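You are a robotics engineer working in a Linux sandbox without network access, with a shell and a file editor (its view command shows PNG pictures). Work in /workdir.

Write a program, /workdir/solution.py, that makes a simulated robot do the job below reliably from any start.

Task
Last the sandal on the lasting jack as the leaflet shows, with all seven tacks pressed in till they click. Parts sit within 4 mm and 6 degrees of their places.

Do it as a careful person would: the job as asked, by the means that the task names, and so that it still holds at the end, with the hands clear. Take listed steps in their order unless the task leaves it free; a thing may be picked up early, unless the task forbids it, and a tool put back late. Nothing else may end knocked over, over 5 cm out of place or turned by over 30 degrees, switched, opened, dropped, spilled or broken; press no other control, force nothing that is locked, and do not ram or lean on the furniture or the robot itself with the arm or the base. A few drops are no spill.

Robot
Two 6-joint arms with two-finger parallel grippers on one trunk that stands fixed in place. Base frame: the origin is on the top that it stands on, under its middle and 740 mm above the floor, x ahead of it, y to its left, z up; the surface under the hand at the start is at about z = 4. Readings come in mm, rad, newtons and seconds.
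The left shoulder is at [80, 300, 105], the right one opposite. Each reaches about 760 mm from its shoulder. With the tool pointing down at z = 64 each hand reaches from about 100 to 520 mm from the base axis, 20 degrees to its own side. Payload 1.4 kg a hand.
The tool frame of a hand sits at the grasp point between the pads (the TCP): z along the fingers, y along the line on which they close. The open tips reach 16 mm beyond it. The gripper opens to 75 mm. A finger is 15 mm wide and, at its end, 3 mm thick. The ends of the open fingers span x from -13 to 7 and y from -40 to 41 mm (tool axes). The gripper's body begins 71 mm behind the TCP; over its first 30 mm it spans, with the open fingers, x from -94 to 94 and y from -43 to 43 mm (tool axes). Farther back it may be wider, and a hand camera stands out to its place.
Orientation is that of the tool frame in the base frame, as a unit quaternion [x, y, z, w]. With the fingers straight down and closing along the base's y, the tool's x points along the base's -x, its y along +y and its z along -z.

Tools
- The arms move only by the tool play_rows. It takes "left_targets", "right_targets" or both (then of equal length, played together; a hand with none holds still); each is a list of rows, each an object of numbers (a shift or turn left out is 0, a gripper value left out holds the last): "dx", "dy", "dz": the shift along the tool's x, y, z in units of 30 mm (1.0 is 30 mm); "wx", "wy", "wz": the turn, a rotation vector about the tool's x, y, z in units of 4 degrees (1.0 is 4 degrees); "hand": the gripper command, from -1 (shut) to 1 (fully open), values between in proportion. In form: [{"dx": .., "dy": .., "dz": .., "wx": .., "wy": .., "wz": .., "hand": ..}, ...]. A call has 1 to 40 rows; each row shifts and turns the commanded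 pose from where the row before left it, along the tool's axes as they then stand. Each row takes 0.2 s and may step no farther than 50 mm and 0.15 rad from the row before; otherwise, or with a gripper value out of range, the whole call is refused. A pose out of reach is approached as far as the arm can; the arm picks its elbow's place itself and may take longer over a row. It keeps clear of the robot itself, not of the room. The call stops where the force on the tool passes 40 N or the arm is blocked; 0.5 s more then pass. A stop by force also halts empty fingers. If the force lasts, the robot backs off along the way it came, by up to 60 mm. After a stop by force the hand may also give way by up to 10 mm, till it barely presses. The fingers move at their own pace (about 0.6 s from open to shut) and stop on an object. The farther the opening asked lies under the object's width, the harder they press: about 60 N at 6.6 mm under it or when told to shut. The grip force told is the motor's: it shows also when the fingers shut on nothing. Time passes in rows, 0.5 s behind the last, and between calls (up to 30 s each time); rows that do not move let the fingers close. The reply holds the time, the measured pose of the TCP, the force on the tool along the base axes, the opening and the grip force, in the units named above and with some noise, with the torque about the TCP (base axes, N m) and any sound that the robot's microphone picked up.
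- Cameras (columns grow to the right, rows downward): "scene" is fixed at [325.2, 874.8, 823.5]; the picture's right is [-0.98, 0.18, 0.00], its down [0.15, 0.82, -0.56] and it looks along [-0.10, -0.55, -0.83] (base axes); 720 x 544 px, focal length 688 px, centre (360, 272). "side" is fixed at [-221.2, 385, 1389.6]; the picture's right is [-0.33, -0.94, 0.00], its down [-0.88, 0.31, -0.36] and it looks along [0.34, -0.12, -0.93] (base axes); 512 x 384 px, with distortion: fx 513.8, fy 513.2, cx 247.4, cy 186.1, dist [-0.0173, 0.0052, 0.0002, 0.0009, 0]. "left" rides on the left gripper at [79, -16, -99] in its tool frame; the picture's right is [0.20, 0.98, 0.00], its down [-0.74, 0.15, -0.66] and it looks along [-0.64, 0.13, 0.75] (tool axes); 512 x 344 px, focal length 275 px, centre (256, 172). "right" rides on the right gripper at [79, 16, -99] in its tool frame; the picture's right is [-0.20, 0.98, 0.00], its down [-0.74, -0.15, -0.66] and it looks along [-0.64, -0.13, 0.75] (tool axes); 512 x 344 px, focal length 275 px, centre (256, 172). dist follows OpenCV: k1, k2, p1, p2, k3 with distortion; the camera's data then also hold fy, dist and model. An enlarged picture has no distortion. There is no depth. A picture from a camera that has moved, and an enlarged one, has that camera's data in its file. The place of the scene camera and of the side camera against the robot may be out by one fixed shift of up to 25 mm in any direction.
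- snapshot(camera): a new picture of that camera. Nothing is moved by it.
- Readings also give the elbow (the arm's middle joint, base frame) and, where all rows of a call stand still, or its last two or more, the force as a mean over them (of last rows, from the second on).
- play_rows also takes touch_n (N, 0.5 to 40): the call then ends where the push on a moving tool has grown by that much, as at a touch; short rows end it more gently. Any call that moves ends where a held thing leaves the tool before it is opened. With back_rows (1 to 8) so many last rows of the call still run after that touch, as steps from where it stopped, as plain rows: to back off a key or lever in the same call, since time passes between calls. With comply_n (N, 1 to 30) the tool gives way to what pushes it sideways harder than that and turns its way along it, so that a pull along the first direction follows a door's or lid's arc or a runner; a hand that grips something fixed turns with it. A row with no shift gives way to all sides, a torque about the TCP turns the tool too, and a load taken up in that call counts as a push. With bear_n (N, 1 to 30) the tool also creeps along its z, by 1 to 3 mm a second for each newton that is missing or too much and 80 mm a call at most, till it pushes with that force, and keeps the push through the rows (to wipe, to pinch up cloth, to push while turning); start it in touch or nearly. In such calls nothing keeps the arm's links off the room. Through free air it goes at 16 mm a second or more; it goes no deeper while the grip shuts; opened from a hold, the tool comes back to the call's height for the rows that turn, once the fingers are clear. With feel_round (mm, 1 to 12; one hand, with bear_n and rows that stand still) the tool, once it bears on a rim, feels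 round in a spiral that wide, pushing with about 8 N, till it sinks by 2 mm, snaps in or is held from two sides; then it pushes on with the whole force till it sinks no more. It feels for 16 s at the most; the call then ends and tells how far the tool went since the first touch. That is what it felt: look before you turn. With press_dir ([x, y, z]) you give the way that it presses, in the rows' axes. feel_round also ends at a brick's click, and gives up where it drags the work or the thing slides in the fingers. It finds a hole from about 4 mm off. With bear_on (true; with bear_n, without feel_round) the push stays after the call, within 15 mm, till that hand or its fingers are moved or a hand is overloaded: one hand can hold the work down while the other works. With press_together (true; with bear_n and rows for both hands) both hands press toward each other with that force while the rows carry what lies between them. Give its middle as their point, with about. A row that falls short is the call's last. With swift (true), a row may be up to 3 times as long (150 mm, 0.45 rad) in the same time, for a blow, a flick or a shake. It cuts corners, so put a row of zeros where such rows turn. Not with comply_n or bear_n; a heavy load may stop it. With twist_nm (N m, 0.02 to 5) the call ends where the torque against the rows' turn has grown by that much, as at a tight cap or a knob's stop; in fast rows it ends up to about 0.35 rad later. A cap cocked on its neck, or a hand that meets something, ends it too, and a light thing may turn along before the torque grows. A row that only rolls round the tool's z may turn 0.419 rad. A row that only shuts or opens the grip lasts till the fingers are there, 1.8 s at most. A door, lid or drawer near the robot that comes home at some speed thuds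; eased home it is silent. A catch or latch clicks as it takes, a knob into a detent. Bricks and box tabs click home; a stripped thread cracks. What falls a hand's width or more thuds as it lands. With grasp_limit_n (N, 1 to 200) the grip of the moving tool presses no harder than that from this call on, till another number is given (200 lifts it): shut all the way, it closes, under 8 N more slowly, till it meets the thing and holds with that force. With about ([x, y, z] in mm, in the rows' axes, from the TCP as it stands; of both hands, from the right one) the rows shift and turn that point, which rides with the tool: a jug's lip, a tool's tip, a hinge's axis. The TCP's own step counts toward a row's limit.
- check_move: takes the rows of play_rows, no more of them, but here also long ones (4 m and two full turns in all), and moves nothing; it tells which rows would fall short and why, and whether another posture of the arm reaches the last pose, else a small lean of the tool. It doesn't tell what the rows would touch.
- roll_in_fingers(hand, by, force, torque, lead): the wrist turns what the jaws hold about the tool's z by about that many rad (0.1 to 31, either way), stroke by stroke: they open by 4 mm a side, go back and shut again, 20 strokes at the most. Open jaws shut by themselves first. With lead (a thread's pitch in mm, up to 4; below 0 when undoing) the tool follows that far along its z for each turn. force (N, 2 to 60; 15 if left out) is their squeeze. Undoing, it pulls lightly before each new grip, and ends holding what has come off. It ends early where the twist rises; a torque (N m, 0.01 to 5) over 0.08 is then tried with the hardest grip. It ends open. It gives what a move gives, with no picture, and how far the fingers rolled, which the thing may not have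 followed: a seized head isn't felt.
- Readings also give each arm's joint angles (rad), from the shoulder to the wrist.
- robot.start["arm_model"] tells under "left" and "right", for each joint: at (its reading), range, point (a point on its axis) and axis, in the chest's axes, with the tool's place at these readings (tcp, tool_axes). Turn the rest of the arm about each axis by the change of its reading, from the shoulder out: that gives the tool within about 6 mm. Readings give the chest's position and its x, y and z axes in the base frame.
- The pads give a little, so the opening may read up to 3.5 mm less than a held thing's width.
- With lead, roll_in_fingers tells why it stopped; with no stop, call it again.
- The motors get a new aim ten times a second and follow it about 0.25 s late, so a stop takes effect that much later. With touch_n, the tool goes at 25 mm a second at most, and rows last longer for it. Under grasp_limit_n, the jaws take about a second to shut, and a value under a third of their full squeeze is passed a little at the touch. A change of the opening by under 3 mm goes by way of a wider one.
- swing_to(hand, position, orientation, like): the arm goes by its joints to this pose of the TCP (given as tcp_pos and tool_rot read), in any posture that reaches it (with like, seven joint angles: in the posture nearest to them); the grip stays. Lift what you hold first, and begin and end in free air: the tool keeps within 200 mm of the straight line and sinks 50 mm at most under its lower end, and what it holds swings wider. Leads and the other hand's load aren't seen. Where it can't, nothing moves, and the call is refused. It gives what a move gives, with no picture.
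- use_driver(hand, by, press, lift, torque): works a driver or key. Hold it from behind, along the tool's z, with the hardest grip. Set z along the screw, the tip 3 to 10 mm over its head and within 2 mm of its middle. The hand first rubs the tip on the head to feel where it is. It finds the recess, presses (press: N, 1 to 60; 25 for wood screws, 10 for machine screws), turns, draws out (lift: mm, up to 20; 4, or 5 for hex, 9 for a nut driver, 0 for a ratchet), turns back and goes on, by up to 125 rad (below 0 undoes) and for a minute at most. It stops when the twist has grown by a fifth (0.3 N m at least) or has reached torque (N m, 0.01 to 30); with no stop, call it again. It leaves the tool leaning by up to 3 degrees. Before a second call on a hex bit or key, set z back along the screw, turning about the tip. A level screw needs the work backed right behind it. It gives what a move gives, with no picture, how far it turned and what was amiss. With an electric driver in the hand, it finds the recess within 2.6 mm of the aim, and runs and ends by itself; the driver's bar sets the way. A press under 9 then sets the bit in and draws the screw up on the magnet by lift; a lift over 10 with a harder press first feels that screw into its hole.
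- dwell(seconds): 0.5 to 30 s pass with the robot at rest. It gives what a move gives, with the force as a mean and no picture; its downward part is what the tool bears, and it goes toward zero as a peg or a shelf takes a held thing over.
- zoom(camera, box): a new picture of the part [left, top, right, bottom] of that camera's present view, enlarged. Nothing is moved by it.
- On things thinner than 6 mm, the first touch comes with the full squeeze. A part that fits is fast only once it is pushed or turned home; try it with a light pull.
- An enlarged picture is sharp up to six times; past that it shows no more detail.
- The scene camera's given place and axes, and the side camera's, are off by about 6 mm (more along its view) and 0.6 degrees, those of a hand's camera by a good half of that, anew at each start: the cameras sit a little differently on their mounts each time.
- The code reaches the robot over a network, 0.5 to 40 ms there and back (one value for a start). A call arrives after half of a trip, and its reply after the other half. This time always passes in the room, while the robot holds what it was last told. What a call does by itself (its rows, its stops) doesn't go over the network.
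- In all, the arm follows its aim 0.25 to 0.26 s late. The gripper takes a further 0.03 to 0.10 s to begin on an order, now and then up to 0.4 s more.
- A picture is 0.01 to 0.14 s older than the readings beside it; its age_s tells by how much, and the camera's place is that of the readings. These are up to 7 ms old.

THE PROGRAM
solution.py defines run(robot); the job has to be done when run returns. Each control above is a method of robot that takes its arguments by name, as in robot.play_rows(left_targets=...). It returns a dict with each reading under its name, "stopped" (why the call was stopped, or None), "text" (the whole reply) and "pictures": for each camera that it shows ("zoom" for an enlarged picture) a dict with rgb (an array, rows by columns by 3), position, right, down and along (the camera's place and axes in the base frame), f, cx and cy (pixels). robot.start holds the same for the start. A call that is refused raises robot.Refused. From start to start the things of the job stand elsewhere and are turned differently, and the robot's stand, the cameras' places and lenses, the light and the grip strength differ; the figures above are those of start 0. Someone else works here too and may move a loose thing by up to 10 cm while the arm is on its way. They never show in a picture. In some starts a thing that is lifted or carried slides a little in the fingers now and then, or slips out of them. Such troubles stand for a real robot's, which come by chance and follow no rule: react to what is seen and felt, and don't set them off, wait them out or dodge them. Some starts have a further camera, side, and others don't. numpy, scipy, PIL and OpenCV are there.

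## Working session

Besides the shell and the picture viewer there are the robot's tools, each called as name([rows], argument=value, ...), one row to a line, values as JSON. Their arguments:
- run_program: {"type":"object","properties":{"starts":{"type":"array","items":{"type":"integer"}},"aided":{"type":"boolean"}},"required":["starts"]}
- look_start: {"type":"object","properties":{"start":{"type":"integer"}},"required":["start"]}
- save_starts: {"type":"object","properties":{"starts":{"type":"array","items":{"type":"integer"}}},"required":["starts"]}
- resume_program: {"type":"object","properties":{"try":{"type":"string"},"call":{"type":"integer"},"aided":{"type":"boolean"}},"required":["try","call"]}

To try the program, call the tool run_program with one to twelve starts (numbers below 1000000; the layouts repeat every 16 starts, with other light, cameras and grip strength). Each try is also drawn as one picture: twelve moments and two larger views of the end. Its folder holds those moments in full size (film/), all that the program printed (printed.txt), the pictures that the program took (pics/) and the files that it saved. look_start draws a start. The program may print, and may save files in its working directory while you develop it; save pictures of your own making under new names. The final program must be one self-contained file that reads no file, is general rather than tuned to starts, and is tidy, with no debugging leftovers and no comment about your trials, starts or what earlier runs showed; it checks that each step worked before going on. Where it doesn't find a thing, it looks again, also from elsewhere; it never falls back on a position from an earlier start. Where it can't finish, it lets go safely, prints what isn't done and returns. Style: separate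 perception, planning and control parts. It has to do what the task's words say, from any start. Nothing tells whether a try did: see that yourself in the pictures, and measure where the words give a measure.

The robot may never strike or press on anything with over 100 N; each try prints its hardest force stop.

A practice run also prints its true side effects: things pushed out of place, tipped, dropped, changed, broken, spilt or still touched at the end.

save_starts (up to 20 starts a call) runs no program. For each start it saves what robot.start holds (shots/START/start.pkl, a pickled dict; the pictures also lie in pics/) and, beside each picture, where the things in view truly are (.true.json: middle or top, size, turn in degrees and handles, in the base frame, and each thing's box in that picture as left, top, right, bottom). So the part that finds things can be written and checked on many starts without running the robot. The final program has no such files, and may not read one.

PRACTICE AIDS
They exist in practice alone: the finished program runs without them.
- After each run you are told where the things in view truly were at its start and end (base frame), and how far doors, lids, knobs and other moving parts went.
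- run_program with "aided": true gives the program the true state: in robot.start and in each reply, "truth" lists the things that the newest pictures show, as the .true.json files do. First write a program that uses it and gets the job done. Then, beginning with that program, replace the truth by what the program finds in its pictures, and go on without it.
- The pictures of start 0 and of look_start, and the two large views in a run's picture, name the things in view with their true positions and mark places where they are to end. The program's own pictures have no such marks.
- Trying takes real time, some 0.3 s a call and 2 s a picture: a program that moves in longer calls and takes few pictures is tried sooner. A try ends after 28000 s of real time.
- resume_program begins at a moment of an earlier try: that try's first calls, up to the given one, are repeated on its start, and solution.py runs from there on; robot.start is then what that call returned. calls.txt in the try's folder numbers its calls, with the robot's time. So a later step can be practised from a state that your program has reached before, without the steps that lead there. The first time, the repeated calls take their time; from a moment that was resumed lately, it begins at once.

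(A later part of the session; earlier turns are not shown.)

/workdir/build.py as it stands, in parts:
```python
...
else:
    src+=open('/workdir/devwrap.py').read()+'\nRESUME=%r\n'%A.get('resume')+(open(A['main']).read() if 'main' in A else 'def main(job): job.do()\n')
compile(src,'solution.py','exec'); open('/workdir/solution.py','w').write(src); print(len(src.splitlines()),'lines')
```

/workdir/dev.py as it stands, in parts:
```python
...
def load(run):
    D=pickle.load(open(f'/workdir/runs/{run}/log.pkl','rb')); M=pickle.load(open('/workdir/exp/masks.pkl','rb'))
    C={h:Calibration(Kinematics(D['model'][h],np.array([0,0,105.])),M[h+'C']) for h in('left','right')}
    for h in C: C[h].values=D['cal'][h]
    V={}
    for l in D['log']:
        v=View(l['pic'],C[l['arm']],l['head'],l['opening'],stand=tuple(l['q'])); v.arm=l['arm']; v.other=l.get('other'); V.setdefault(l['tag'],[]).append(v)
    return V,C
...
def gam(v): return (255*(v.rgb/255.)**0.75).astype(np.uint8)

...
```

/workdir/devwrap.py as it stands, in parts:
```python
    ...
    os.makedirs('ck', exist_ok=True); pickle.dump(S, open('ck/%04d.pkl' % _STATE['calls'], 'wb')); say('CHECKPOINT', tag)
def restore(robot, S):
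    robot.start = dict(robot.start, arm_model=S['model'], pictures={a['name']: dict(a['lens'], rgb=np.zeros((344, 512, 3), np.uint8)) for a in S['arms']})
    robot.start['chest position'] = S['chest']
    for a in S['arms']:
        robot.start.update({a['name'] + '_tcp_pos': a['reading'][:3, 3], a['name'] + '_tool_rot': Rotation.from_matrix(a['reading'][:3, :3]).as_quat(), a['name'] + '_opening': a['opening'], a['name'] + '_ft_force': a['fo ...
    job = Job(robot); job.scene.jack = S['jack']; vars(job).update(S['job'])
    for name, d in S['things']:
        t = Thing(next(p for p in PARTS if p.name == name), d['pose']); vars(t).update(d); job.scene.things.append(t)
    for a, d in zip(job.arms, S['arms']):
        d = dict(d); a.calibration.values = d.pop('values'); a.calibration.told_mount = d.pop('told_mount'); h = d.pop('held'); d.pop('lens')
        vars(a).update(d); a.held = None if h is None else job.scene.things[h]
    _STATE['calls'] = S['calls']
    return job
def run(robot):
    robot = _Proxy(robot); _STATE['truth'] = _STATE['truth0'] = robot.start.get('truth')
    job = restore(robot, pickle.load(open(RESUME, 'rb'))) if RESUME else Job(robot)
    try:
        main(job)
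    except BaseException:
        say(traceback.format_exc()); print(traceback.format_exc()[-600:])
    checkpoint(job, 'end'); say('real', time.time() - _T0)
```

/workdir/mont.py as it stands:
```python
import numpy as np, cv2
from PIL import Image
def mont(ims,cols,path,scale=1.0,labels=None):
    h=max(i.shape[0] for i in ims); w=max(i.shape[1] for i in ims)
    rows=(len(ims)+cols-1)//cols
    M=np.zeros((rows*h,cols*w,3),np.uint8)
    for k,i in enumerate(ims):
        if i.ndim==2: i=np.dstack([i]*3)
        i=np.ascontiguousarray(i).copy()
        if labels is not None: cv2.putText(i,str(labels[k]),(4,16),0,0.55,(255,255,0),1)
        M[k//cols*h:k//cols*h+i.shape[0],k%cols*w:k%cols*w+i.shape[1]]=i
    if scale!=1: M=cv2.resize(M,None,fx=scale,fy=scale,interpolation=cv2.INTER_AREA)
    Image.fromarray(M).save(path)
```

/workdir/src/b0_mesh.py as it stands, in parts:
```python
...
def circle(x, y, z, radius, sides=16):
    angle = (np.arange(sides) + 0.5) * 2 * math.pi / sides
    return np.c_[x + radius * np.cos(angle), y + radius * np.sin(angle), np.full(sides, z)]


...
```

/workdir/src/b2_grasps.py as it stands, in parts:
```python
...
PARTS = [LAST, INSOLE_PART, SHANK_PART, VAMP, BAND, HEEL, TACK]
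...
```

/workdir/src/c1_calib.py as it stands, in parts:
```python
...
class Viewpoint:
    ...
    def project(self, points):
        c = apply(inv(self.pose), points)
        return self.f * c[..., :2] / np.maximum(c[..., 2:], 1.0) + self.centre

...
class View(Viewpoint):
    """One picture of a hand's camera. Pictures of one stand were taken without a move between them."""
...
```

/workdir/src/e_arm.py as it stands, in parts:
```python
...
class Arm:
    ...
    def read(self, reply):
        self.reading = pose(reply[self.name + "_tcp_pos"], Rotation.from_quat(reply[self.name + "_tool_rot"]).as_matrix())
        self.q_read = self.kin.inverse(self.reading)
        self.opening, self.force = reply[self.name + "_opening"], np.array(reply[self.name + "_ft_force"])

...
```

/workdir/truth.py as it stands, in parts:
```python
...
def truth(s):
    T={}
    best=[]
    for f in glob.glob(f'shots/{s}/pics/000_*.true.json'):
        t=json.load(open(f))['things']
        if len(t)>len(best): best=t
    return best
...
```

```bash
cd /workdir && cat runs/011_start2/log.txt && ls runs/011_start2 && du -sh runs/011_start2/* && cat >> dev.py <<'E'
def loadrun(run,ck=None):
    d=f'/workdir/runs/{run}'
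    S=pickle.load(open(f'{d}/ck/{ck}.pkl' if ck else sorted(glob.glob(d+'/ck/*.pkl'))[-1],'rb'))
    class R: start={}
    g=dict(globals()); g['_STATE']={}
    w=open('/workdir/devwrap.py').read(); exec(w[w.index('def restore'):w.index('def run(')],g)
    job=g['restore'](R(),S); A={a.name:a for a in job.arms}; V=[]
    with open(d+'/views.pkl','rb') as f:
        while True:
            try: r=pickle.load(f)
            except EOFError: break
            T=r['told']; pic=dict(f=r['f'],cx=r['centre'][0]+.5,cy=r['centre'][1]+.5,rgb=cv2.imdecode(np.frombuffer(r['png'],np.uint8),1),position=T[:3,3],right=T[:3,0],down=T[:3,1],along=T[:3,2])
            ld=r['load'] and (next(p for p in PARTS if p.name==r['load'][0]).mesh,r['load'][1])
            v=View(pic,A[r['arm']].calibration,r['heading'],r['opening'],r['stand'],ld); v.call=r['call']; v.truth=r['truth']; V.append(v)
    return job,V
def sheet(ims,cols,path='/tmp/a.png',sc=1):
    h=max(i.shape[0] for i in ims); w=max(i.shape[1] for i in ims); rows=-(-len(ims)//cols); o=np.zeros((rows*h,cols*w,3),np.uint8)
    for k,i in enumerate(ims): o[k//cols*h:k//cols*h+i.shape[0],k%cols*w:k%cols*w+i.shape[1]]=i
    if sc!=1: o=cv2.resize(o,None,fx=sc,fy=sc,interpolation=cv2.INTER_AREA if sc<1 else cv2.INTER_CUBIC)
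    cv2.imwrite(path,o[...,::-1])
E
python - <<'E'
from dev import *
job,V=loadrun('011_start2')
tr=pickle.load(open('runs/011_start2/truth.pkl','rb'))
ims=[]
for v in V:
    im=gam(v).copy()
    for t in tr:
        p=v.project(np.array(t['centre'],float)); cv2.circle(im,tuple(np.round(p).astype(int).tolist()),2,(0,255,255),-1)
    ims.append(im)
sheet(ims,4,sc=0.8)
E
```

```text
  36   55s cpu  8| finger fit 0.62 [ 0.78  0.19 -0.91] [ 0.   -0.49 -0.55]
  36   55s cpu  8| finger fit 0.64 [ 0.04 -0.32 -0.91] [ 0.2  -0.34  0.11]
  36   55s cpu  9| calibration [164 302 329 219 345 415 428 290 197 226 385 508  65 473 430 388] [array([ 0.45,  0.01, -0.21, -0.91, -0.18,  0.05,  0.73, -0.19, -0.25, -1.18, -0.07,  0.18, -0.81]), array([-0.89, -0.05, -0.24,  0.52, -0.54,  0.68,  0.76, -0.09, -0.3 ,  0.18,  0.18,  0.44,  1.65])]
  36   55s cpu  9| CHECKPOINT end
  36   55s cpu  9| real 37.28209161758423
calls.txt
ck
film
film.png
log.txt
pics
printed.txt
solution.py
truth.pkl
views.pkl
4.0K	runs/011_start2/calls.txt
16K	runs/011_start2/ck
3.3M	runs/011_start2/film
1.4M	runs/011_start2/film.png
4.0K	runs/011_start2/log.txt
5.2M	runs/011_start2/pics
0	runs/011_start2/printed.txt
96K	runs/011_start2/solution.py
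4.0K	runs/011_start2/truth.pkl
1.4M	runs/011_start2/views.pkl
```

View /tmp/a.png

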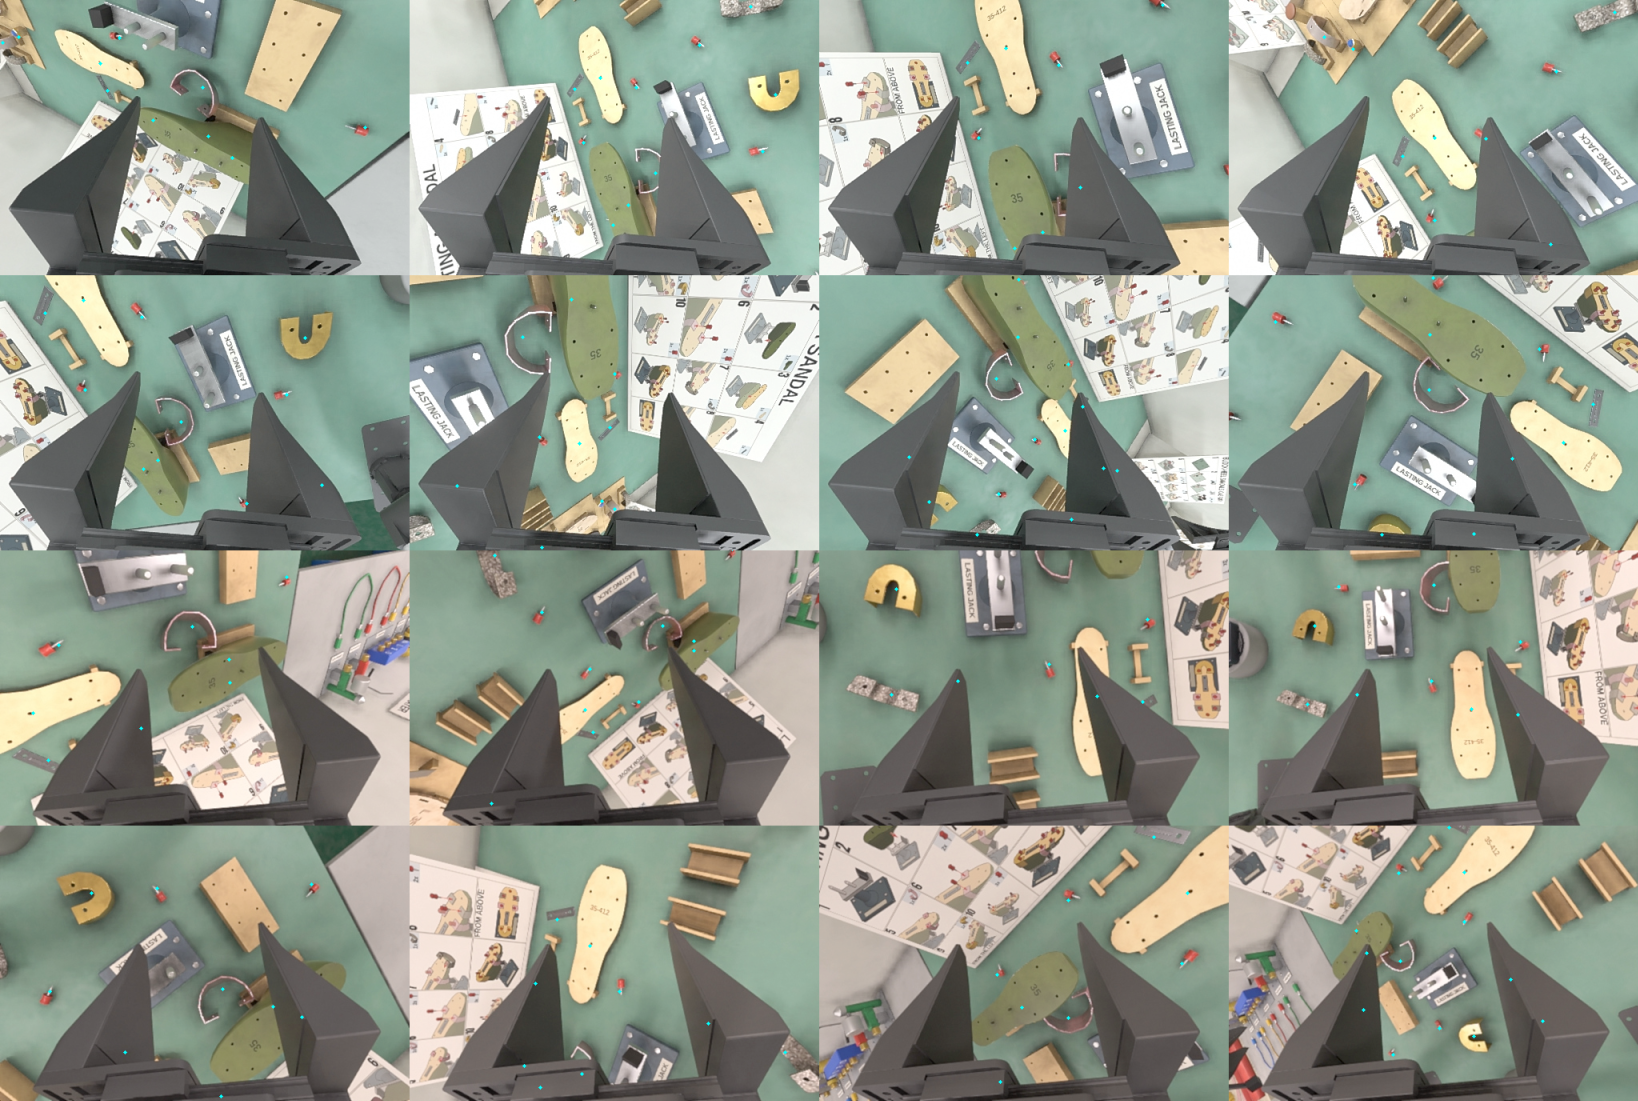

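run_program(starts=[0,1,3,4,5,6,7,8,9,10,11,12], aided=true)

```text
start 0: the program ran to its end; ended at 56 s after 36 calls; force stops 0; side effects: none; picture: runs/012_start0/film.png
truly, at the start (base frame, mm): flat-soled last middle [423.0, 427.0, 56.0], turned -90.0 degrees; punched insole middle [409.0, 143.0, 15.0], turned -91.0 degrees; short shank middle [487.0, 153.0, 1.0], turned 178.0 degrees; pink vamp strap middle [187.0, 234.0, 16.0], turned -170.0 degrees; glitter toe band middle [216.0, 133.0, 16.0], turned 78.0 degrees; gold heel piece middle [266.0, 633.0, 14.0], turned 97.0 degrees; lasting tack middle [245.0, 572.0, 6.0], turned 172.0 degrees; lasting tack middle [361.0, 388.0, 6.0], turned -168.0 degrees; lasting tack middle [136.0, 432.0, 6.0], turned 115.0 degrees; lasting tack middle [161.0, 206.0, 6.0], turned -71.0 degrees; lasting tack middle [59.0, 505.0, 6.0], turned -9.0 degrees; lasting tack middle [508.0, 376.0, 6.0], turned 19.0 degrees; lasting tack middle [198.0, 614.0, 6.0], turned 56.0 degrees; left slotted sole middle [311.0, -265.0, 33.0], turned 0.0 degrees; padded heel pin middle [498.0, -246.0, 33.0], turned 0.0 degrees; pegged heel middle [495.0, -318.0, 26.0], turned 0.0 degrees
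truly, at the end (base frame, mm): flat-soled last middle [423.0, 427.0, 56.0], turned -90.0 degrees; punched insole middle [409.0, 143.0, 15.0], turned -91.0 degrees; short shank middle [487.0, 153.0, 1.0], turned 178.0 degrees; pink vamp strap middle [187.0, 234.0, 16.0], turned -170.0 degrees; glitter toe band middle [216.0, 133.0, 16.0], turned 78.0 degrees; gold heel piece middle [266.0, 633.0, 14.0], turned 97.0 degrees; lasting tack middle [245.0, 572.0, 6.0], turned 172.0 degrees; lasting tack middle [361.0, 388.0, 6.0], turned -168.0 degrees; lasting tack middle [136.0, 432.0, 6.0], turned 115.0 degrees; lasting tack middle [161.0, 206.0, 6.0], turned -71.0 degrees; lasting tack middle [59.0, 505.0, 6.0], turned -9.0 degrees; lasting tack middle [508.0, 376.0, 6.0], turned 19.0 degrees; lasting tack middle [198.0, 614.0, 6.0], turned 56.0 degrees; left footbed middle [311.0, -154.0, 33.0], turned 0.0 degrees; bent shank middle [258.0, -72.0, 35.0], turned 0.0 degrees; left slotted sole middle [311.0, -265.0, 33.0], turned 0.0 degrees

start 1: the program ran to its end; ended at 55 s after 36 calls; force stops 0; side effects: none; picture: runs/012_start1/film.png
truly, at the start (base frame, mm): flat-soled last middle [373.0, 177.0, 56.0], turned -90.0 degrees; punched insole middle [367.0, -91.0, 15.0], turned -92.0 degrees; short shank middle [256.0, -132.0, 1.0], turned -35.0 degrees; pink vamp strap middle [276.0, -283.0, 20.0], turned -86.0 degrees; glitter toe band middle [283.0, 25.0, 21.0], turned -164.0 degrees; gold heel piece middle [149.0, 357.0, 14.0], turned -177.0 degrees; lasting tack middle [454.0, 202.0, 6.0], turned 164.0 degrees; lasting tack middle [129.0, 75.0, 6.0], turned 5.0 degrees; lasting tack middle [289.0, 177.0, 6.0], turned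 165.0 degrees; lasting tack middle [220.0, 314.0, 6.0], turned 106.0 degrees; lasting tack middle [449.0, 153.0, 6.0], turned 43.0 degrees; lasting tack middle [91.0, 81.0, 6.0], turned -156.0 degrees; lasting tack middle [174.0, -73.0, 6.0], turned -165.0 degrees; jewel stud middle [388.0, -344.0, 22.0], turned 0.0 degrees; tall silver strap middle [420.0, -412.0, 34.0], turned 0.0 degrees; low glitter strap middle [474.0, -412.0, 25.0], turned 0.0 degrees
truly, at the end (base frame, mm): flat-soled last middle [373.0, 177.0, 56.0], turned -90.0 degrees; punched insole middle [367.0, -91.0, 15.0], turned -92.0 degrees; short shank middle [256.0, -132.0, 1.0], turned -35.0 degrees; pink vamp strap middle [276.0, -283.0, 20.0], turned -86.0 degrees; glitter toe band middle [283.0, 25.0, 21.0], turned -164.0 degrees; gold heel piece middle [149.0, 357.0, 14.0], turned -177.0 degrees; lasting tack middle [454.0, 202.0, 6.0], turned 164.0 degrees; lasting tack middle [129.0, 75.0, 6.0], turned 5.0 degrees; lasting tack middle [289.0, 177.0, 6.0], turned 165.0 degrees; lasting tack middle [220.0, 314.0, 6.0], turned 106.0 degrees; lasting tack middle [449.0, 153.0, 6.0], turned 43.0 degrees; lasting tack middle [91.0, 81.0, 6.0], turned -156.0 degrees; lasting tack middle [174.0, -73.0, 6.0], turned -165.0 degrees; green hose plug middle [488.0, 660.0, 8.0], turned -90.0 degrees; bent shank middle [208.0, -322.0, 35.0], turned 0.0 degrees; jewel stud middle [388.0, -344.0, 22.0], turned 0.0 degrees

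start 3: the program ran to its end; ended at 54 s after 36 calls; force stops 0; side effects: none; picture: runs/012_start3/film.png
truly, at the start (base frame, mm): flat-soled last middle [511.0, 134.0, 29.0], turned -100.0 degrees; punched insole middle [413.0, -143.0, 15.0], turned -90.0 degrees; short shank middle [439.0, -190.0, 18.0], turned -177.0 degrees; pink vamp strap middle [169.0, -192.0, 12.0], turned 23.0 degrees; glitter toe band middle [341.0, -93.0, 16.0], turned -10.0 degrees; gold heel piece middle [356.0, 270.0, 14.0], turned -70.0 degrees; lasting tack middle [364.0, 32.0, 6.0], turned -87.0 degrees; lasting tack middle [102.0, 148.0, 6.0], turned -72.0 degrees; lasting tack middle [94.0, -86.0, 6.0], turned 79.0 degrees; lasting tack middle [164.0, 216.0, 6.0], turned -109.0 degrees; lasting tack middle [147.0, 112.0, 6.0], turned -97.0 degrees; lasting tack middle [284.0, -82.0, 6.0], turned 96.0 degrees; lasting tack middle [136.0, 15.0, 6.0], turned -73.0 degrees; jewel stud middle [438.0, -394.0, 22.0], turned 0.0 degrees; bent shank middle [258.0, -372.0, 35.0], turned 0.0 degrees; tall silver strap middle [470.0, -462.0, 34.0], turned 0.0 degrees
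truly, at the end (base frame, mm): flat-soled last middle [511.0, 134.0, 29.0], turned -100.0 degrees; punched insole middle [413.0, -143.0, 15.0], turned -90.0 degrees; short shank middle [439.0, -190.0, 18.0], turned -177.0 degrees; pink vamp strap middle [169.0, -192.0, 12.0], turned 23.0 degrees; glitter toe band middle [341.0, -93.0, 16.0], turned -10.0 degrees; gold heel piece middle [356.0, 270.0, 14.0], turned -70.0 degrees; lasting tack middle [364.0, 32.0, 6.0], turned -87.0 degrees; lasting tack middle [102.0, 148.0, 6.0], turned -72.0 degrees; lasting tack middle [94.0, -86.0, 6.0], turned 79.0 degrees; lasting tack middle [164.0, 216.0, 6.0], turned -109.0 degrees; lasting tack middle [147.0, 112.0, 6.0], turned -97.0 degrees; lasting tack middle [284.0, -82.0, 6.0], turned 96.0 degrees; lasting tack middle [136.0, 15.0, 6.0], turned -73.0 degrees; green hose plug middle [538.0, 610.0, 8.0], turned -90.0 degrees; bent shank middle [258.0, -372.0, 35.0], turned 0.0 degrees; left footbed middle [311.0, -454.0, 33.0], turned 0.0 degrees

start 4: the program ran to its end; ended at 55 s after 36 calls; force stops 0; side effects: none; picture: runs/012_start4/film.png
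truly, at the start (base frame, mm): flat-soled last middle [423.0, 227.0, 56.0], turned -90.0 degrees; punched insole middle [413.0, -43.0, 15.0], turned -90.0 degrees; short shank middle [477.0, -169.0, 1.0], turned 68.0 degrees; pink vamp strap middle [376.0, 207.0, 12.0], turned 168.0 degrees; glitter toe band middle [171.0, -52.0, 16.0], turned 126.0 degrees; gold heel piece middle [146.0, 153.0, 14.0], turned -95.0 degrees; lasting tack middle [247.0, 16.0, 6.0], turned 0.0 degrees; lasting tack middle [236.0, 89.0, 16.0], turned 97.0 degrees; lasting tack middle [330.0, 82.0, 6.0], turned 168.0 degrees; lasting tack middle [213.0, 412.0, 6.0], turned -24.0 degrees; lasting tack middle [344.0, 11.0, 6.0], turned -160.0 degrees; lasting tack middle [282.0, -8.0, 6.0], turned -23.0 degrees; lasting tack middle [180.0, 54.0, 6.0], turned 60.0 degrees; jewel stud middle [438.0, -294.0, 22.0], turned 0.0 degrees; tall silver strap middle [470.0, -362.0, 34.0], turned 0.0 degrees; left footbed middle [311.0, -354.0, 33.0], turned 0.0 degrees
truly, at the end (base frame, mm): flat-soled last middle [423.0, 227.0, 56.0], turned -90.0 degrees; punched insole middle [413.0, -43.0, 15.0], turned -90.0 degrees; short shank middle [477.0, -169.0, 1.0], turned 68.0 degrees; pink vamp strap middle [376.0, 207.0, 12.0], turned 168.0 degrees; glitter toe band middle [171.0, -52.0, 16.0], turned 126.0 degrees; gold heel piece middle [146.0, 153.0, 14.0], turned -95.0 degrees; lasting tack middle [247.0, 16.0, 6.0], turned 0.0 degrees; lasting tack middle [236.0, 89.0, 16.0], turned 97.0 degrees; lasting tack middle [330.0, 82.0, 6.0], turned 168.0 degrees; lasting tack middle [213.0, 412.0, 6.0], turned -24.0 degrees; lasting tack middle [344.0, 11.0, 6.0], turned -160.0 degrees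; lasting tack middle [282.0, -8.0, 6.0], turned -23.0 degrees; lasting tack middle [180.0, 54.0, 6.0], turned 60.0 degrees; bent shank middle [258.0, -272.0, 35.0], turned 0.0 degrees; left footbed middle [311.0, -354.0, 33.0], turned 0.0 degrees; jewel stud middle [438.0, -294.0, 22.0], turned 0.0 degrees

start 5: the program ran to its end; ended at 55 s after 36 calls; force stops 0; side effects: none; picture: runs/012_start5/film.png
truly, at the start (base frame, mm): flat-soled last middle [343.0, -10.0, 27.0], turned -147.0 degrees; punched insole middle [420.0, -148.0, 15.0], turned -93.0 degrees; short shank middle [142.0, 38.0, 1.0], turned -40.0 degrees; pink vamp strap middle [90.0, -177.0, 31.0], turned -44.0 degrees; glitter toe band middle [161.0, -131.0, 16.0], turned 170.0 degrees; gold heel piece middle [65.0, 136.0, 14.0], turned 92.0 degrees; lasting tack middle [483.0, 277.0, 6.0], turned 125.0 degrees; lasting tack middle [350.0, 220.0, 6.0], turned 27.0 degrees; lasting tack middle [311.0, 299.0, 6.0], turned -120.0 degrees; lasting tack middle [456.0, 4.0, 6.0], turned -24.0 degrees; lasting tack middle [385.0, 211.0, 6.0], turned -19.0 degrees; lasting tack middle [248.0, -94.0, 6.0], turned 112.0 degrees; lasting tack middle [176.0, 97.0, 6.0], turned 109.0 degrees; jewel stud middle [438.0, -394.0, 22.0], turned 0.0 degrees; bent shank middle [258.0, -372.0, 35.0], turned 0.0 degrees; tall silver strap middle [470.0, -462.0, 34.0], turned 0.0 degrees
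truly, at the end (base frame, mm): flat-soled last middle [343.0, -10.0, 27.0], turned -147.0 degrees; punched insole middle [420.0, -148.0, 15.0], turned -93.0 degrees; short shank middle [142.0, 38.0, 1.0], turned -40.0 degrees; pink vamp strap middle [89.0, -172.0, 34.0], turned -44.0 degrees; glitter toe band middle [161.0, -131.0, 16.0], turned 170.0 degrees; gold heel piece middle [65.0, 136.0, 14.0], turned 92.0 degrees; lasting tack middle [483.0, 277.0, 6.0], turned 125.0 degrees; lasting tack middle [350.0, 220.0, 6.0], turned 27.0 degrees; lasting tack middle [311.0, 299.0, 6.0], turned -120.0 degrees; lasting tack middle [456.0, 4.0, 6.0], turned -24.0 degrees; lasting tack middle [385.0, 211.0, 6.0], turned -19.0 degrees; lasting tack middle [248.0, -94.0, 6.0], turned 112.0 degrees; lasting tack middle [176.0, 97.0, 6.0], turned 109.0 degrees; green hose plug middle [538.0, 610.0, 8.0], turned -90.0 degrees; bent shank middle [258.0, -372.0, 35.0], turned 0.0 degrees; jewel stud middle [438.0, -394.0, 22.0], turned 0.0 degrees

start 6: the program ran to its end; ended at 55 s after 36 calls; force stops 0; side effects: none; picture: runs/012_start6/film.png
truly, at the start (base frame, mm): flat-soled last middle [423.0, 127.0, 56.0], turned -90.0 degrees; punched insole middle [413.0, -143.0, 15.0], turned -90.0 degrees; short shank middle [333.0, -18.0, 1.0], turned -94.0 degrees; pink vamp strap middle [292.0, -116.0, 14.0], turned 157.0 degrees; glitter toe band middle [247.0, -94.0, 16.0], turned -119.0 degrees; gold heel piece middle [126.0, 201.0, 14.0], turned -40.0 degrees; lasting tack middle [491.0, 29.0, 6.0], turned -154.0 degrees; lasting tack middle [175.0, 60.0, 6.0], turned -174.0 degrees; lasting tack middle [86.0, -80.0, 6.0], turned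 -27.0 degrees; lasting tack middle [348.0, 113.0, 6.0], turned 103.0 degrees; lasting tack middle [265.0, 315.0, 6.0], turned 150.0 degrees; lasting tack middle [464.0, 275.0, 6.0], turned 139.0 degrees; lasting tack middle [117.0, 114.0, 6.0], turned -50.0 degrees; jewel stud middle [438.0, -394.0, 22.0], turned 0.0 degrees; bent shank middle [258.0, -372.0, 35.0], turned 0.0 degrees; tall silver strap middle [470.0, -462.0, 34.0], turned 0.0 degrees
truly, at the end (base frame, mm): flat-soled last middle [423.0, 127.0, 56.0], turned -90.0 degrees; punched insole middle [413.0, -143.0, 15.0], turned -90.0 degrees; short shank middle [333.0, -18.0, 1.0], turned -94.0 degrees; pink vamp strap middle [292.0, -116.0, 14.0], turned 157.0 degrees; glitter toe band middle [247.0, -94.0, 16.0], turned -119.0 degrees; gold heel piece middle [126.0, 201.0, 14.0], turned -40.0 degrees; lasting tack middle [491.0, 29.0, 6.0], turned -154.0 degrees; lasting tack middle [175.0, 60.0, 6.0], turned -174.0 degrees; lasting tack middle [86.0, -80.0, 6.0], turned -27.0 degrees; lasting tack middle [348.0, 113.0, 6.0], turned 103.0 degrees; lasting tack middle [265.0, 315.0, 6.0], turned 150.0 degrees; lasting tack middle [464.0, 275.0, 6.0], turned 139.0 degrees; lasting tack middle [117.0, 114.0, 6.0], turned -50.0 degrees; green hose plug middle [538.0, 610.0, 8.0], turned -90.0 degrees; bent shank middle [258.0, -372.0, 35.0], turned 0.0 degrees; jewel stud middle [438.0, -394.0, 22.0], turned 0.0 degrees

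start 7: the program ran to its end; ended at 55 s after 36 calls; force stops 0; side effects: none; picture: runs/012_start7/film.png
truly, at the start (base frame, mm): flat-soled last middle [458.0, -125.0, 28.0], turned -108.0 degrees; punched insole middle [402.0, -144.0, 15.0], turned -89.0 degrees; short shank middle [428.0, -124.0, 16.0], turned 180.0 degrees; pink vamp strap middle [351.0, -193.0, 18.0], turned 1.0 degrees; glitter toe band middle [226.0, -153.0, 16.0], turned -159.0 degrees; gold heel piece middle [172.0, 26.0, 14.0], turned 8.0 degrees; lasting tack middle [185.0, -72.0, 6.0], turned -68.0 degrees; lasting tack middle [177.0, -148.0, 6.0], turned 22.0 degrees; lasting tack middle [78.0, 112.0, 6.0], turned 24.0 degrees; lasting tack middle [450.0, 103.0, 6.0], turned 68.0 degrees; lasting tack middle [138.0, 264.0, 6.0], turned -89.0 degrees; lasting tack middle [410.0, 246.0, 6.0], turned -102.0 degrees; lasting tack middle [379.0, 53.0, 6.0], turned 88.0 degrees; jewel stud middle [438.0, -394.0, 22.0], turned 0.0 degrees; bent shank middle [258.0, -372.0, 35.0], turned 0.0 degrees; tall silver strap middle [470.0, -462.0, 34.0], turned 0.0 degrees
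truly, at the end (base frame, mm): flat-soled last middle [458.0, -125.0, 28.0], turned -108.0 degrees; punched insole middle [402.0, -144.0, 15.0], turned -89.0 degrees; short shank middle [428.0, -124.0, 16.0], turned 180.0 degrees; pink vamp strap middle [351.0, -193.0, 18.0], turned 1.0 degrees; glitter toe band middle [226.0, -153.0, 16.0], turned -159.0 degrees; gold heel piece middle [172.0, 26.0, 14.0], turned 8.0 degrees; lasting tack middle [185.0, -72.0, 6.0], turned -68.0 degrees; lasting tack middle [177.0, -148.0, 6.0], turned 22.0 degrees; lasting tack middle [78.0, 112.0, 6.0], turned 24.0 degrees; lasting tack middle [450.0, 103.0, 6.0], turned 68.0 degrees; lasting tack middle [138.0, 264.0, 6.0], turned -89.0 degrees; lasting tack middle [410.0, 246.0, 6.0], turned -102.0 degrees; lasting tack middle [379.0, 53.0, 6.0], turned 88.0 degrees; green hose plug middle [538.0, 610.0, 8.0], turned -90.0 degrees; bent shank middle [258.0, -372.0, 35.0], turned 0.0 degrees; jewel stud middle [438.0, -394.0, 22.0], turned 0.0 degrees

start 8: the program ran to its end; ended at 56 s after 36 calls; force stops 0; side effects: none; picture: runs/012_start8/film.png
truly, at the start (base frame, mm): flat-soled last middle [470.0, 287.0, 27.0], turned 4.0 degrees; punched insole middle [413.0, -143.0, 15.0], turned -90.0 degrees; short shank middle [444.0, -75.0, 14.0], turned 54.0 degrees; pink vamp strap middle [317.0, -123.0, 12.0], turned 158.0 degrees; glitter toe band middle [124.0, -33.0, 16.0], turned -111.0 degrees; gold heel piece middle [175.0, 88.0, 14.0], turned 71.0 degrees; lasting tack middle [377.0, 219.0, 6.0], turned -88.0 degrees; lasting tack middle [376.0, 91.0, 6.0], turned 20.0 degrees; lasting tack middle [488.0, 50.0, 6.0], turned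 -4.0 degrees; lasting tack middle [193.0, 16.0, 6.0], turned -10.0 degrees; lasting tack middle [76.0, 110.0, 6.0], turned 57.0 degrees; lasting tack middle [360.0, 33.0, 6.0], turned 72.0 degrees; lasting tack middle [192.0, -76.0, 6.0], turned -169.0 degrees; jewel stud middle [438.0, -394.0, 22.0], turned 0.0 degrees; tall silver strap middle [470.0, -462.0, 34.0], turned 0.0 degrees; left footbed middle [311.0, -454.0, 33.0], turned 0.0 degrees
truly, at the end (base frame, mm): flat-soled last middle [470.0, 287.0, 27.0], turned 4.0 degrees; punched insole middle [413.0, -143.0, 15.0], turned -90.0 degrees; short shank middle [444.0, -75.0, 14.0], turned 54.0 degrees; pink vamp strap middle [317.0, -123.0, 12.0], turned 158.0 degrees; glitter toe band middle [124.0, -33.0, 16.0], turned -111.0 degrees; gold heel piece middle [175.0, 88.0, 14.0], turned 71.0 degrees; lasting tack middle [377.0, 219.0, 6.0], turned -88.0 degrees; lasting tack middle [376.0, 91.0, 6.0], turned 20.0 degrees; lasting tack middle [488.0, 50.0, 6.0], turned -4.0 degrees; lasting tack middle [193.0, 16.0, 6.0], turned -10.0 degrees; lasting tack middle [76.0, 110.0, 6.0], turned 57.0 degrees; lasting tack middle [360.0, 33.0, 6.0], turned 72.0 degrees; lasting tack middle [192.0, -76.0, 6.0], turned -169.0 degrees; green hose plug middle [538.0, 610.0, 8.0], turned -90.0 degrees; left footbed middle [311.0, -454.0, 33.0], turned 0.0 degrees; lasting leaflet middle [640.0, -29.0, 133.0], turned -88.0 degrees

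start 9: the program ran to its end; ended at 55 s after 36 calls; force stops 0; side effects: none; picture: runs/012_start9/film.png
truly, at the start (base frame, mm): flat-soled last middle [423.0, 227.0, 56.0], turned -90.0 degrees; punched insole middle [413.0, -43.0, 15.0], turned -90.0 degrees; short shank middle [373.0, -71.0, 1.0], turned 77.0 degrees; pink vamp strap middle [201.0, -121.0, 12.0], turned 7.0 degrees; glitter toe band middle [235.0, -21.0, 16.0], turned -65.0 degrees; gold heel piece middle [286.0, 378.0, 14.0], turned 179.0 degrees; lasting tack middle [212.0, 385.0, 6.0], turned 151.0 degrees; lasting tack middle [342.0, 404.0, 6.0], turned -155.0 degrees; lasting tack middle [182.0, 82.0, 6.0], turned -39.0 degrees; lasting tack middle [93.0, 86.0, 6.0], turned -135.0 degrees; lasting tack middle [136.0, 154.0, 6.0], turned -107.0 degrees; jewel stud middle [438.0, -294.0, 22.0], turned 0.0 degrees; tall silver strap middle [470.0, -362.0, 34.0], turned 0.0 degrees; left footbed middle [311.0, -354.0, 33.0], turned 0.0 degrees; bent shank middle [258.0, -272.0, 35.0], turned 0.0 degrees; low glitter strap middle [524.0, -362.0, 25.0], turned 0.0 degrees
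truly, at the end (base frame, mm): flat-soled last middle [423.0, 227.0, 56.0], turned -90.0 degrees; punched insole middle [413.0, -43.0, 15.0], turned -90.0 degrees; short shank middle [373.0, -71.0, 1.0], turned 77.0 degrees; pink vamp strap middle [201.0, -121.0, 12.0], turned 7.0 degrees; glitter toe band middle [235.0, -21.0, 16.0], turned -65.0 degrees; gold heel piece middle [286.0, 378.0, 14.0], turned 179.0 degrees; lasting tack middle [212.0, 385.0, 6.0], turned 151.0 degrees; lasting tack middle [342.0, 404.0, 6.0], turned -155.0 degrees; lasting tack middle [182.0, 82.0, 6.0], turned -39.0 degrees; lasting tack middle [93.0, 86.0, 6.0], turned -135.0 degrees; lasting tack middle [136.0, 154.0, 6.0], turned -107.0 degrees; bent shank middle [258.0, -272.0, 35.0], turned 0.0 degrees; left footbed middle [311.0, -354.0, 33.0], turned 0.0 degrees; jewel stud middle [438.0, -294.0, 22.0], turned 0.0 degrees; green hose plug middle [538.0, 710.0, 8.0], turned -90.0 degrees; tall silver strap middle [470.0, -362.0, 34.0], turned 0.0 degrees

start 10: the program ran to its end; ended at 55 s after 36 calls; force stops 0; side effects: none; picture: runs/012_start10/film.png
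truly, at the start (base frame, mm): flat-soled last middle [273.0, 297.0, 27.0], turned -165.0 degrees; punched insole middle [413.0, -143.0, 15.0], turned -90.0 degrees; short shank middle [416.0, -252.0, 18.0], turned -117.0 degrees; pink vamp strap middle [268.0, -119.0, 12.0], turned -145.0 degrees; glitter toe band middle [159.0, -196.0, 16.0], turned -24.0 degrees; gold heel piece middle [161.0, 55.0, 14.0], turned -26.0 degrees; lasting tack middle [518.0, 78.0, 6.0], turned 51.0 degrees; lasting tack middle [322.0, -81.0, 6.0], turned 128.0 degrees; lasting tack middle [246.0, 122.0, 6.0], turned -115.0 degrees; lasting tack middle [459.0, 151.0, 6.0], turned 0.0 degrees; lasting tack middle [273.0, -135.0, 6.0], turned 1.0 degrees; lasting tack middle [404.0, 69.0, 6.0], turned 139.0 degrees; lasting tack middle [290.0, -68.0, 6.0], turned -103.0 degrees; jewel stud middle [438.0, -394.0, 22.0], turned 0.0 degrees; bent shank middle [258.0, -372.0, 35.0], turned 0.0 degrees; tall silver strap middle [470.0, -462.0, 34.0], turned 0.0 degrees
truly, at the end (base frame, mm): flat-soled last middle [273.0, 297.0, 27.0], turned -165.0 degrees; punched insole middle [413.0, -143.0, 15.0], turned -90.0 degrees; short shank middle [416.0, -252.0, 18.0], turned -117.0 degrees; pink vamp strap middle [268.0, -119.0, 12.0], turned -145.0 degrees; glitter toe band middle [159.0, -196.0, 16.0], turned -24.0 degrees; gold heel piece middle [161.0, 55.0, 14.0], turned -26.0 degrees; lasting tack middle [518.0, 78.0, 6.0], turned 51.0 degrees; lasting tack middle [322.0, -81.0, 6.0], turned 128.0 degrees; lasting tack middle [246.0, 122.0, 6.0], turned -115.0 degrees; lasting tack middle [459.0, 151.0, 6.0], turned 0.0 degrees; lasting tack middle [273.0, -135.0, 6.0], turned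 1.0 degrees; lasting tack middle [404.0, 69.0, 6.0], turned 139.0 degrees; lasting tack middle [290.0, -68.0, 6.0], turned -103.0 degrees; green hose plug middle [538.0, 610.0, 8.0], turned -90.0 degrees; bent shank middle [258.0, -372.0, 35.0], turned 0.0 degrees; jewel stud middle [438.0, -394.0, 22.0], turned 0.0 degrees

start 11: the program ran to its end; ended at 55 s after 36 calls; force stops 0; side effects: none; picture: runs/012_start11/film.png
truly, at the start (base frame, mm): flat-soled last middle [372.0, 384.0, 27.0], turned 74.0 degrees; punched insole middle [415.0, -154.0, 15.0], turned -85.0 degrees; short shank middle [388.0, 162.0, 14.0], turned -33.0 degrees; pink vamp strap middle [361.0, -77.0, 18.0], turned -2.0 degrees; glitter toe band middle [123.0, -21.0, 16.0], turned -52.0 degrees; gold heel piece middle [159.0, 226.0, 14.0], turned -6.0 degrees; lasting tack middle [235.0, -77.0, 6.0], turned 22.0 degrees; lasting tack middle [311.0, -175.0, 6.0], turned -68.0 degrees; lasting tack middle [392.0, 4.0, 6.0], turned 23.0 degrees; lasting tack middle [445.0, 51.0, 6.0], turned -151.0 degrees; lasting tack middle [523.0, -10.0, 6.0], turned 175.0 degrees; lasting tack middle [511.0, 145.0, 6.0], turned -13.0 degrees; lasting tack middle [181.0, -110.0, 6.0], turned -142.0 degrees; jewel stud middle [438.0, -394.0, 22.0], turned 0.0 degrees; bent shank middle [258.0, -372.0, 35.0], turned 0.0 degrees; tall silver strap middle [470.0, -462.0, 34.0], turned 0.0 degrees
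truly, at the end (base frame, mm): flat-soled last middle [372.0, 384.0, 27.0], turned 74.0 degrees; punched insole middle [415.0, -154.0, 15.0], turned -85.0 degrees; short shank middle [388.0, 162.0, 14.0], turned -33.0 degrees; pink vamp strap middle [361.0, -77.0, 18.0], turned -2.0 degrees; glitter toe band middle [123.0, -21.0, 16.0], turned -52.0 degrees; gold heel piece middle [159.0, 226.0, 14.0], turned -6.0 degrees; lasting tack middle [235.0, -77.0, 6.0], turned 22.0 degrees; lasting tack middle [311.0, -175.0, 6.0], turned -68.0 degrees; lasting tack middle [392.0, 4.0, 6.0], turned 23.0 degrees; lasting tack middle [445.0, 51.0, 6.0], turned -151.0 degrees; lasting tack middle [523.0, -10.0, 6.0], turned 175.0 degrees; lasting tack middle [511.0, 145.0, 6.0], turned -13.0 degrees; lasting tack middle [181.0, -110.0, 6.0], turned -142.0 degrees; green hose plug middle [538.0, 610.0, 8.0], turned -90.0 degrees; bent shank middle [258.0, -372.0, 35.0], turned 0.0 degrees; left footbed middle [311.0, -454.0, 33.0], turned 0.0 degrees

start 12: the program ran to its end; ended at 55 s after 36 calls; force stops 0; side effects: none; picture: runs/012_start12/film.png
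truly, at the start (base frame, mm): flat-soled last middle [535.0, 186.0, 29.0], turned -105.0 degrees; punched insole middle [413.0, -143.0, 15.0], turned -90.0 degrees; short shank middle [420.0, 43.0, 1.0], turned -17.0 degrees; pink vamp strap middle [167.0, -79.0, 12.0], turned -87.0 degrees; glitter toe band middle [193.0, 70.0, 16.0], turned 94.0 degrees; gold heel piece middle [314.0, 294.0, 14.0], turned -119.0 degrees; lasting tack middle [254.0, -107.0, 6.0], turned -147.0 degrees; lasting tack middle [315.0, 130.0, 6.0], turned -148.0 degrees; lasting tack middle [385.0, 184.0, 13.0], turned -143.0 degrees; lasting tack middle [500.0, 0.0, 6.0], turned 102.0 degrees; lasting tack middle [224.0, 266.0, 13.0], turned 53.0 degrees; lasting tack middle [206.0, 310.0, 6.0], turned 97.0 degrees; lasting tack middle [168.0, 211.0, 6.0], turned -11.0 degrees; jewel stud middle [438.0, -394.0, 22.0], turned 0.0 degrees; bent shank middle [258.0, -372.0, 35.0], turned 0.0 degrees; tall silver strap middle [470.0, -462.0, 34.0], turned 0.0 degrees
truly, at the end (base frame, mm): flat-soled last middle [535.0, 186.0, 29.0], turned -105.0 degrees; punched insole middle [413.0, -143.0, 15.0], turned -90.0 degrees; short shank middle [420.0, 43.0, 1.0], turned -17.0 degrees; pink vamp strap middle [167.0, -79.0, 12.0], turned -87.0 degrees; glitter toe band middle [193.0, 70.0, 16.0], turned 94.0 degrees; gold heel piece middle [314.0, 294.0, 14.0], turned -119.0 degrees; lasting tack middle [254.0, -107.0, 6.0], turned -147.0 degrees; lasting tack middle [315.0, 130.0, 6.0], turned -148.0 degrees; lasting tack middle [385.0, 184.0, 13.0], turned -143.0 degrees; lasting tack middle [500.0, 0.0, 6.0], turned 102.0 degrees; lasting tack middle [224.0, 266.0, 13.0], turned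 53.0 degrees; lasting tack middle [206.0, 310.0, 6.0], turned 97.0 degrees; lasting tack middle [168.0, 211.0, 6.0], turned -11.0 degrees; green hose plug middle [538.0, 610.0, 8.0], turned -90.0 degrees; bent shank middle [258.0, -372.0, 35.0], turned 0.0 degrees; jewel stud middle [438.0, -394.0, 22.0], turned 0.0 degrees
```

run_program(starts=[13,14,15], aided=true)

```text
start 13: the program ran to its end; ended at 55 s after 36 calls; force stops 0; side effects: none; picture: runs/013_start13/film.png
truly, at the start (base frame, mm): flat-soled last middle [423.0, 227.0, 56.0], turned -90.0 degrees; punched insole middle [413.0, -43.0, 15.0], turned -90.0 degrees; short shank middle [394.0, -112.0, 18.0], turned -121.0 degrees; pink vamp strap middle [181.0, 173.0, 15.0], turned 13.0 degrees; glitter toe band middle [335.0, -28.0, 16.0], turned 9.0 degrees; gold heel piece middle [433.0, 443.0, 14.0], turned -43.0 degrees; lasting tack middle [113.0, 29.0, 6.0], turned -13.0 degrees; lasting tack middle [305.0, 397.0, 6.0], turned -24.0 degrees; lasting tack middle [112.0, 231.0, 6.0], turned 132.0 degrees; lasting tack middle [244.0, 406.0, 6.0], turned 156.0 degrees; lasting tack middle [357.0, 138.0, 6.0], turned -14.0 degrees; lasting tack middle [304.0, 341.0, 6.0], turned -11.0 degrees; lasting tack middle [197.0, 407.0, 6.0], turned -54.0 degrees; jewel stud middle [438.0, -294.0, 22.0], turned 0.0 degrees; tall silver strap middle [470.0, -362.0, 34.0], turned 0.0 degrees; left footbed middle [311.0, -354.0, 33.0], turned 0.0 degrees
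truly, at the end (base frame, mm): flat-soled last middle [423.0, 227.0, 56.0], turned -90.0 degrees; punched insole middle [413.0, -43.0, 15.0], turned -90.0 degrees; short shank middle [394.0, -112.0, 18.0], turned -121.0 degrees; pink vamp strap middle [181.0, 173.0, 15.0], turned 13.0 degrees; glitter toe band middle [335.0, -28.0, 16.0], turned 9.0 degrees; gold heel piece middle [433.0, 443.0, 14.0], turned -43.0 degrees; lasting tack middle [113.0, 29.0, 6.0], turned -13.0 degrees; lasting tack middle [305.0, 397.0, 6.0], turned -24.0 degrees; lasting tack middle [112.0, 231.0, 6.0], turned 132.0 degrees; lasting tack middle [244.0, 406.0, 6.0], turned 156.0 degrees; lasting tack middle [357.0, 138.0, 6.0], turned -14.0 degrees; lasting tack middle [304.0, 341.0, 6.0], turned -11.0 degrees; lasting tack middle [197.0, 407.0, 6.0], turned -54.0 degrees; bent shank middle [258.0, -272.0, 35.0], turned 0.0 degrees; green hose plug middle [538.0, 710.0, 8.0], turned -90.0 degrees; left footbed middle [311.0, -354.0, 33.0], turned 0.0 degrees

start 14: the program ran to its end; ended at 55 s after 36 calls; force stops 0; side effects: none; picture: runs/013_start14/film.png
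truly, at the start (base frame, mm): flat-soled last middle [485.0, 58.0, 27.0], turned -85.0 degrees; punched insole middle [413.0, -143.0, 15.0], turned -90.0 degrees; short shank middle [436.0, -221.0, 18.0], turned 112.0 degrees; pink vamp strap middle [81.0, -166.0, 12.0], turned 94.0 degrees; glitter toe band middle [322.0, -133.0, 16.0], turned -51.0 degrees; gold heel piece middle [132.0, 68.0, 14.0], turned -3.0 degrees; lasting tack middle [328.0, 258.0, 6.0], turned 78.0 degrees; lasting tack middle [89.0, -48.0, 6.0], turned -45.0 degrees; lasting tack middle [137.0, 229.0, 6.0], turned 16.0 degrees; lasting tack middle [188.0, 66.0, 6.0], turned 1.0 degrees; lasting tack middle [372.0, 23.0, 6.0], turned 176.0 degrees; lasting tack middle [344.0, -60.0, 6.0], turned 146.0 degrees; lasting tack middle [149.0, -16.0, 6.0], turned -112.0 degrees; jewel stud middle [438.0, -394.0, 22.0], turned 0.0 degrees; bent shank middle [258.0, -372.0, 35.0], turned 0.0 degrees; left footbed middle [311.0, -454.0, 33.0], turned 0.0 degrees
truly, at the end (base frame, mm): flat-soled last middle [485.0, 58.0, 27.0], turned -85.0 degrees; punched insole middle [413.0, -143.0, 15.0], turned -90.0 degrees; short shank middle [436.0, -221.0, 18.0], turned 112.0 degrees; pink vamp strap middle [81.0, -166.0, 12.0], turned 94.0 degrees; glitter toe band middle [322.0, -133.0, 16.0], turned -51.0 degrees; gold heel piece middle [132.0, 68.0, 14.0], turned -3.0 degrees; lasting tack middle [328.0, 258.0, 6.0], turned 78.0 degrees; lasting tack middle [89.0, -48.0, 6.0], turned -45.0 degrees; lasting tack middle [137.0, 229.0, 6.0], turned 16.0 degrees; lasting tack middle [188.0, 66.0, 6.0], turned 1.0 degrees; lasting tack middle [372.0, 23.0, 6.0], turned 176.0 degrees; lasting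 tack middle [344.0, -60.0, 6.0], turned 146.0 degrees; lasting tack middle [149.0, -16.0, 6.0], turned -112.0 degrees; green hose plug middle [538.0, 610.0, 8.0], turned -90.0 degrees; bent shank middle [258.0, -372.0, 35.0], turned 0.0 degrees; jewel stud middle [438.0, -394.0, 22.0], turned 0.0 degrees

start 15: the program ran to its end; ended at 55 s after 36 calls; force stops 0; side effects: none; picture: runs/013_start15/film.png
truly, at the start (base frame, mm): flat-soled last middle [509.0, 267.0, 29.0], turned -90.0 degrees; punched insole middle [410.0, -148.0, 15.0], turned -91.0 degrees; short shank middle [394.0, -156.0, 18.0], turned 171.0 degrees; pink vamp strap middle [138.0, -115.0, 12.0], turned -54.0 degrees; glitter toe band middle [424.0, -325.0, 16.0], turned -119.0 degrees; gold heel piece middle [159.0, 299.0, 14.0], turned -114.0 degrees; lasting tack middle [287.0, 129.0, 6.0], turned -139.0 degrees; lasting tack middle [281.0, -158.0, 6.0], turned 32.0 degrees; lasting tack middle [460.0, 88.0, 6.0], turned -164.0 degrees; lasting tack middle [397.0, 54.0, 6.0], turned -7.0 degrees; lasting tack middle [370.0, -10.0, 6.0], turned 81.0 degrees; lasting tack middle [465.0, 55.0, 6.0], turned 101.0 degrees; lasting tack middle [403.0, 95.0, 6.0], turned 23.0 degrees; jewel stud middle [438.0, -394.0, 22.0], turned 0.0 degrees; bent shank middle [258.0, -372.0, 35.0], turned 0.0 degrees; tall silver strap middle [470.0, -462.0, 34.0], turned 0.0 degrees
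truly, at the end (base frame, mm): flat-soled last middle [509.0, 267.0, 29.0], turned -90.0 degrees; punched insole middle [410.0, -148.0, 15.0], turned -91.0 degrees; short shank middle [394.0, -156.0, 18.0], turned 171.0 degrees; pink vamp strap middle [138.0, -115.0, 12.0], turned -54.0 degrees; glitter toe band middle [424.0, -325.0, 16.0], turned -119.0 degrees; gold heel piece middle [159.0, 299.0, 14.0], turned -114.0 degrees; lasting tack middle [287.0, 129.0, 6.0], turned -139.0 degrees; lasting tack middle [281.0, -158.0, 6.0], turned 32.0 degrees; lasting tack middle [460.0, 88.0, 6.0], turned -164.0 degrees; lasting tack middle [397.0, 54.0, 6.0], turned -7.0 degrees; lasting tack middle [370.0, -10.0, 6.0], turned 81.0 degrees; lasting tack middle [465.0, 55.0, 6.0], turned 101.0 degrees; lasting tack middle [403.0, 95.0, 6.0], turned 23.0 degrees; green hose plug middle [538.0, 610.0, 8.0], turned -90.0 degrees; bent shank middle [258.0, -372.0, 35.0], turned 0.0 degrees; jewel stud middle [438.0, -394.0, 22.0], turned 0.0 degrees
```

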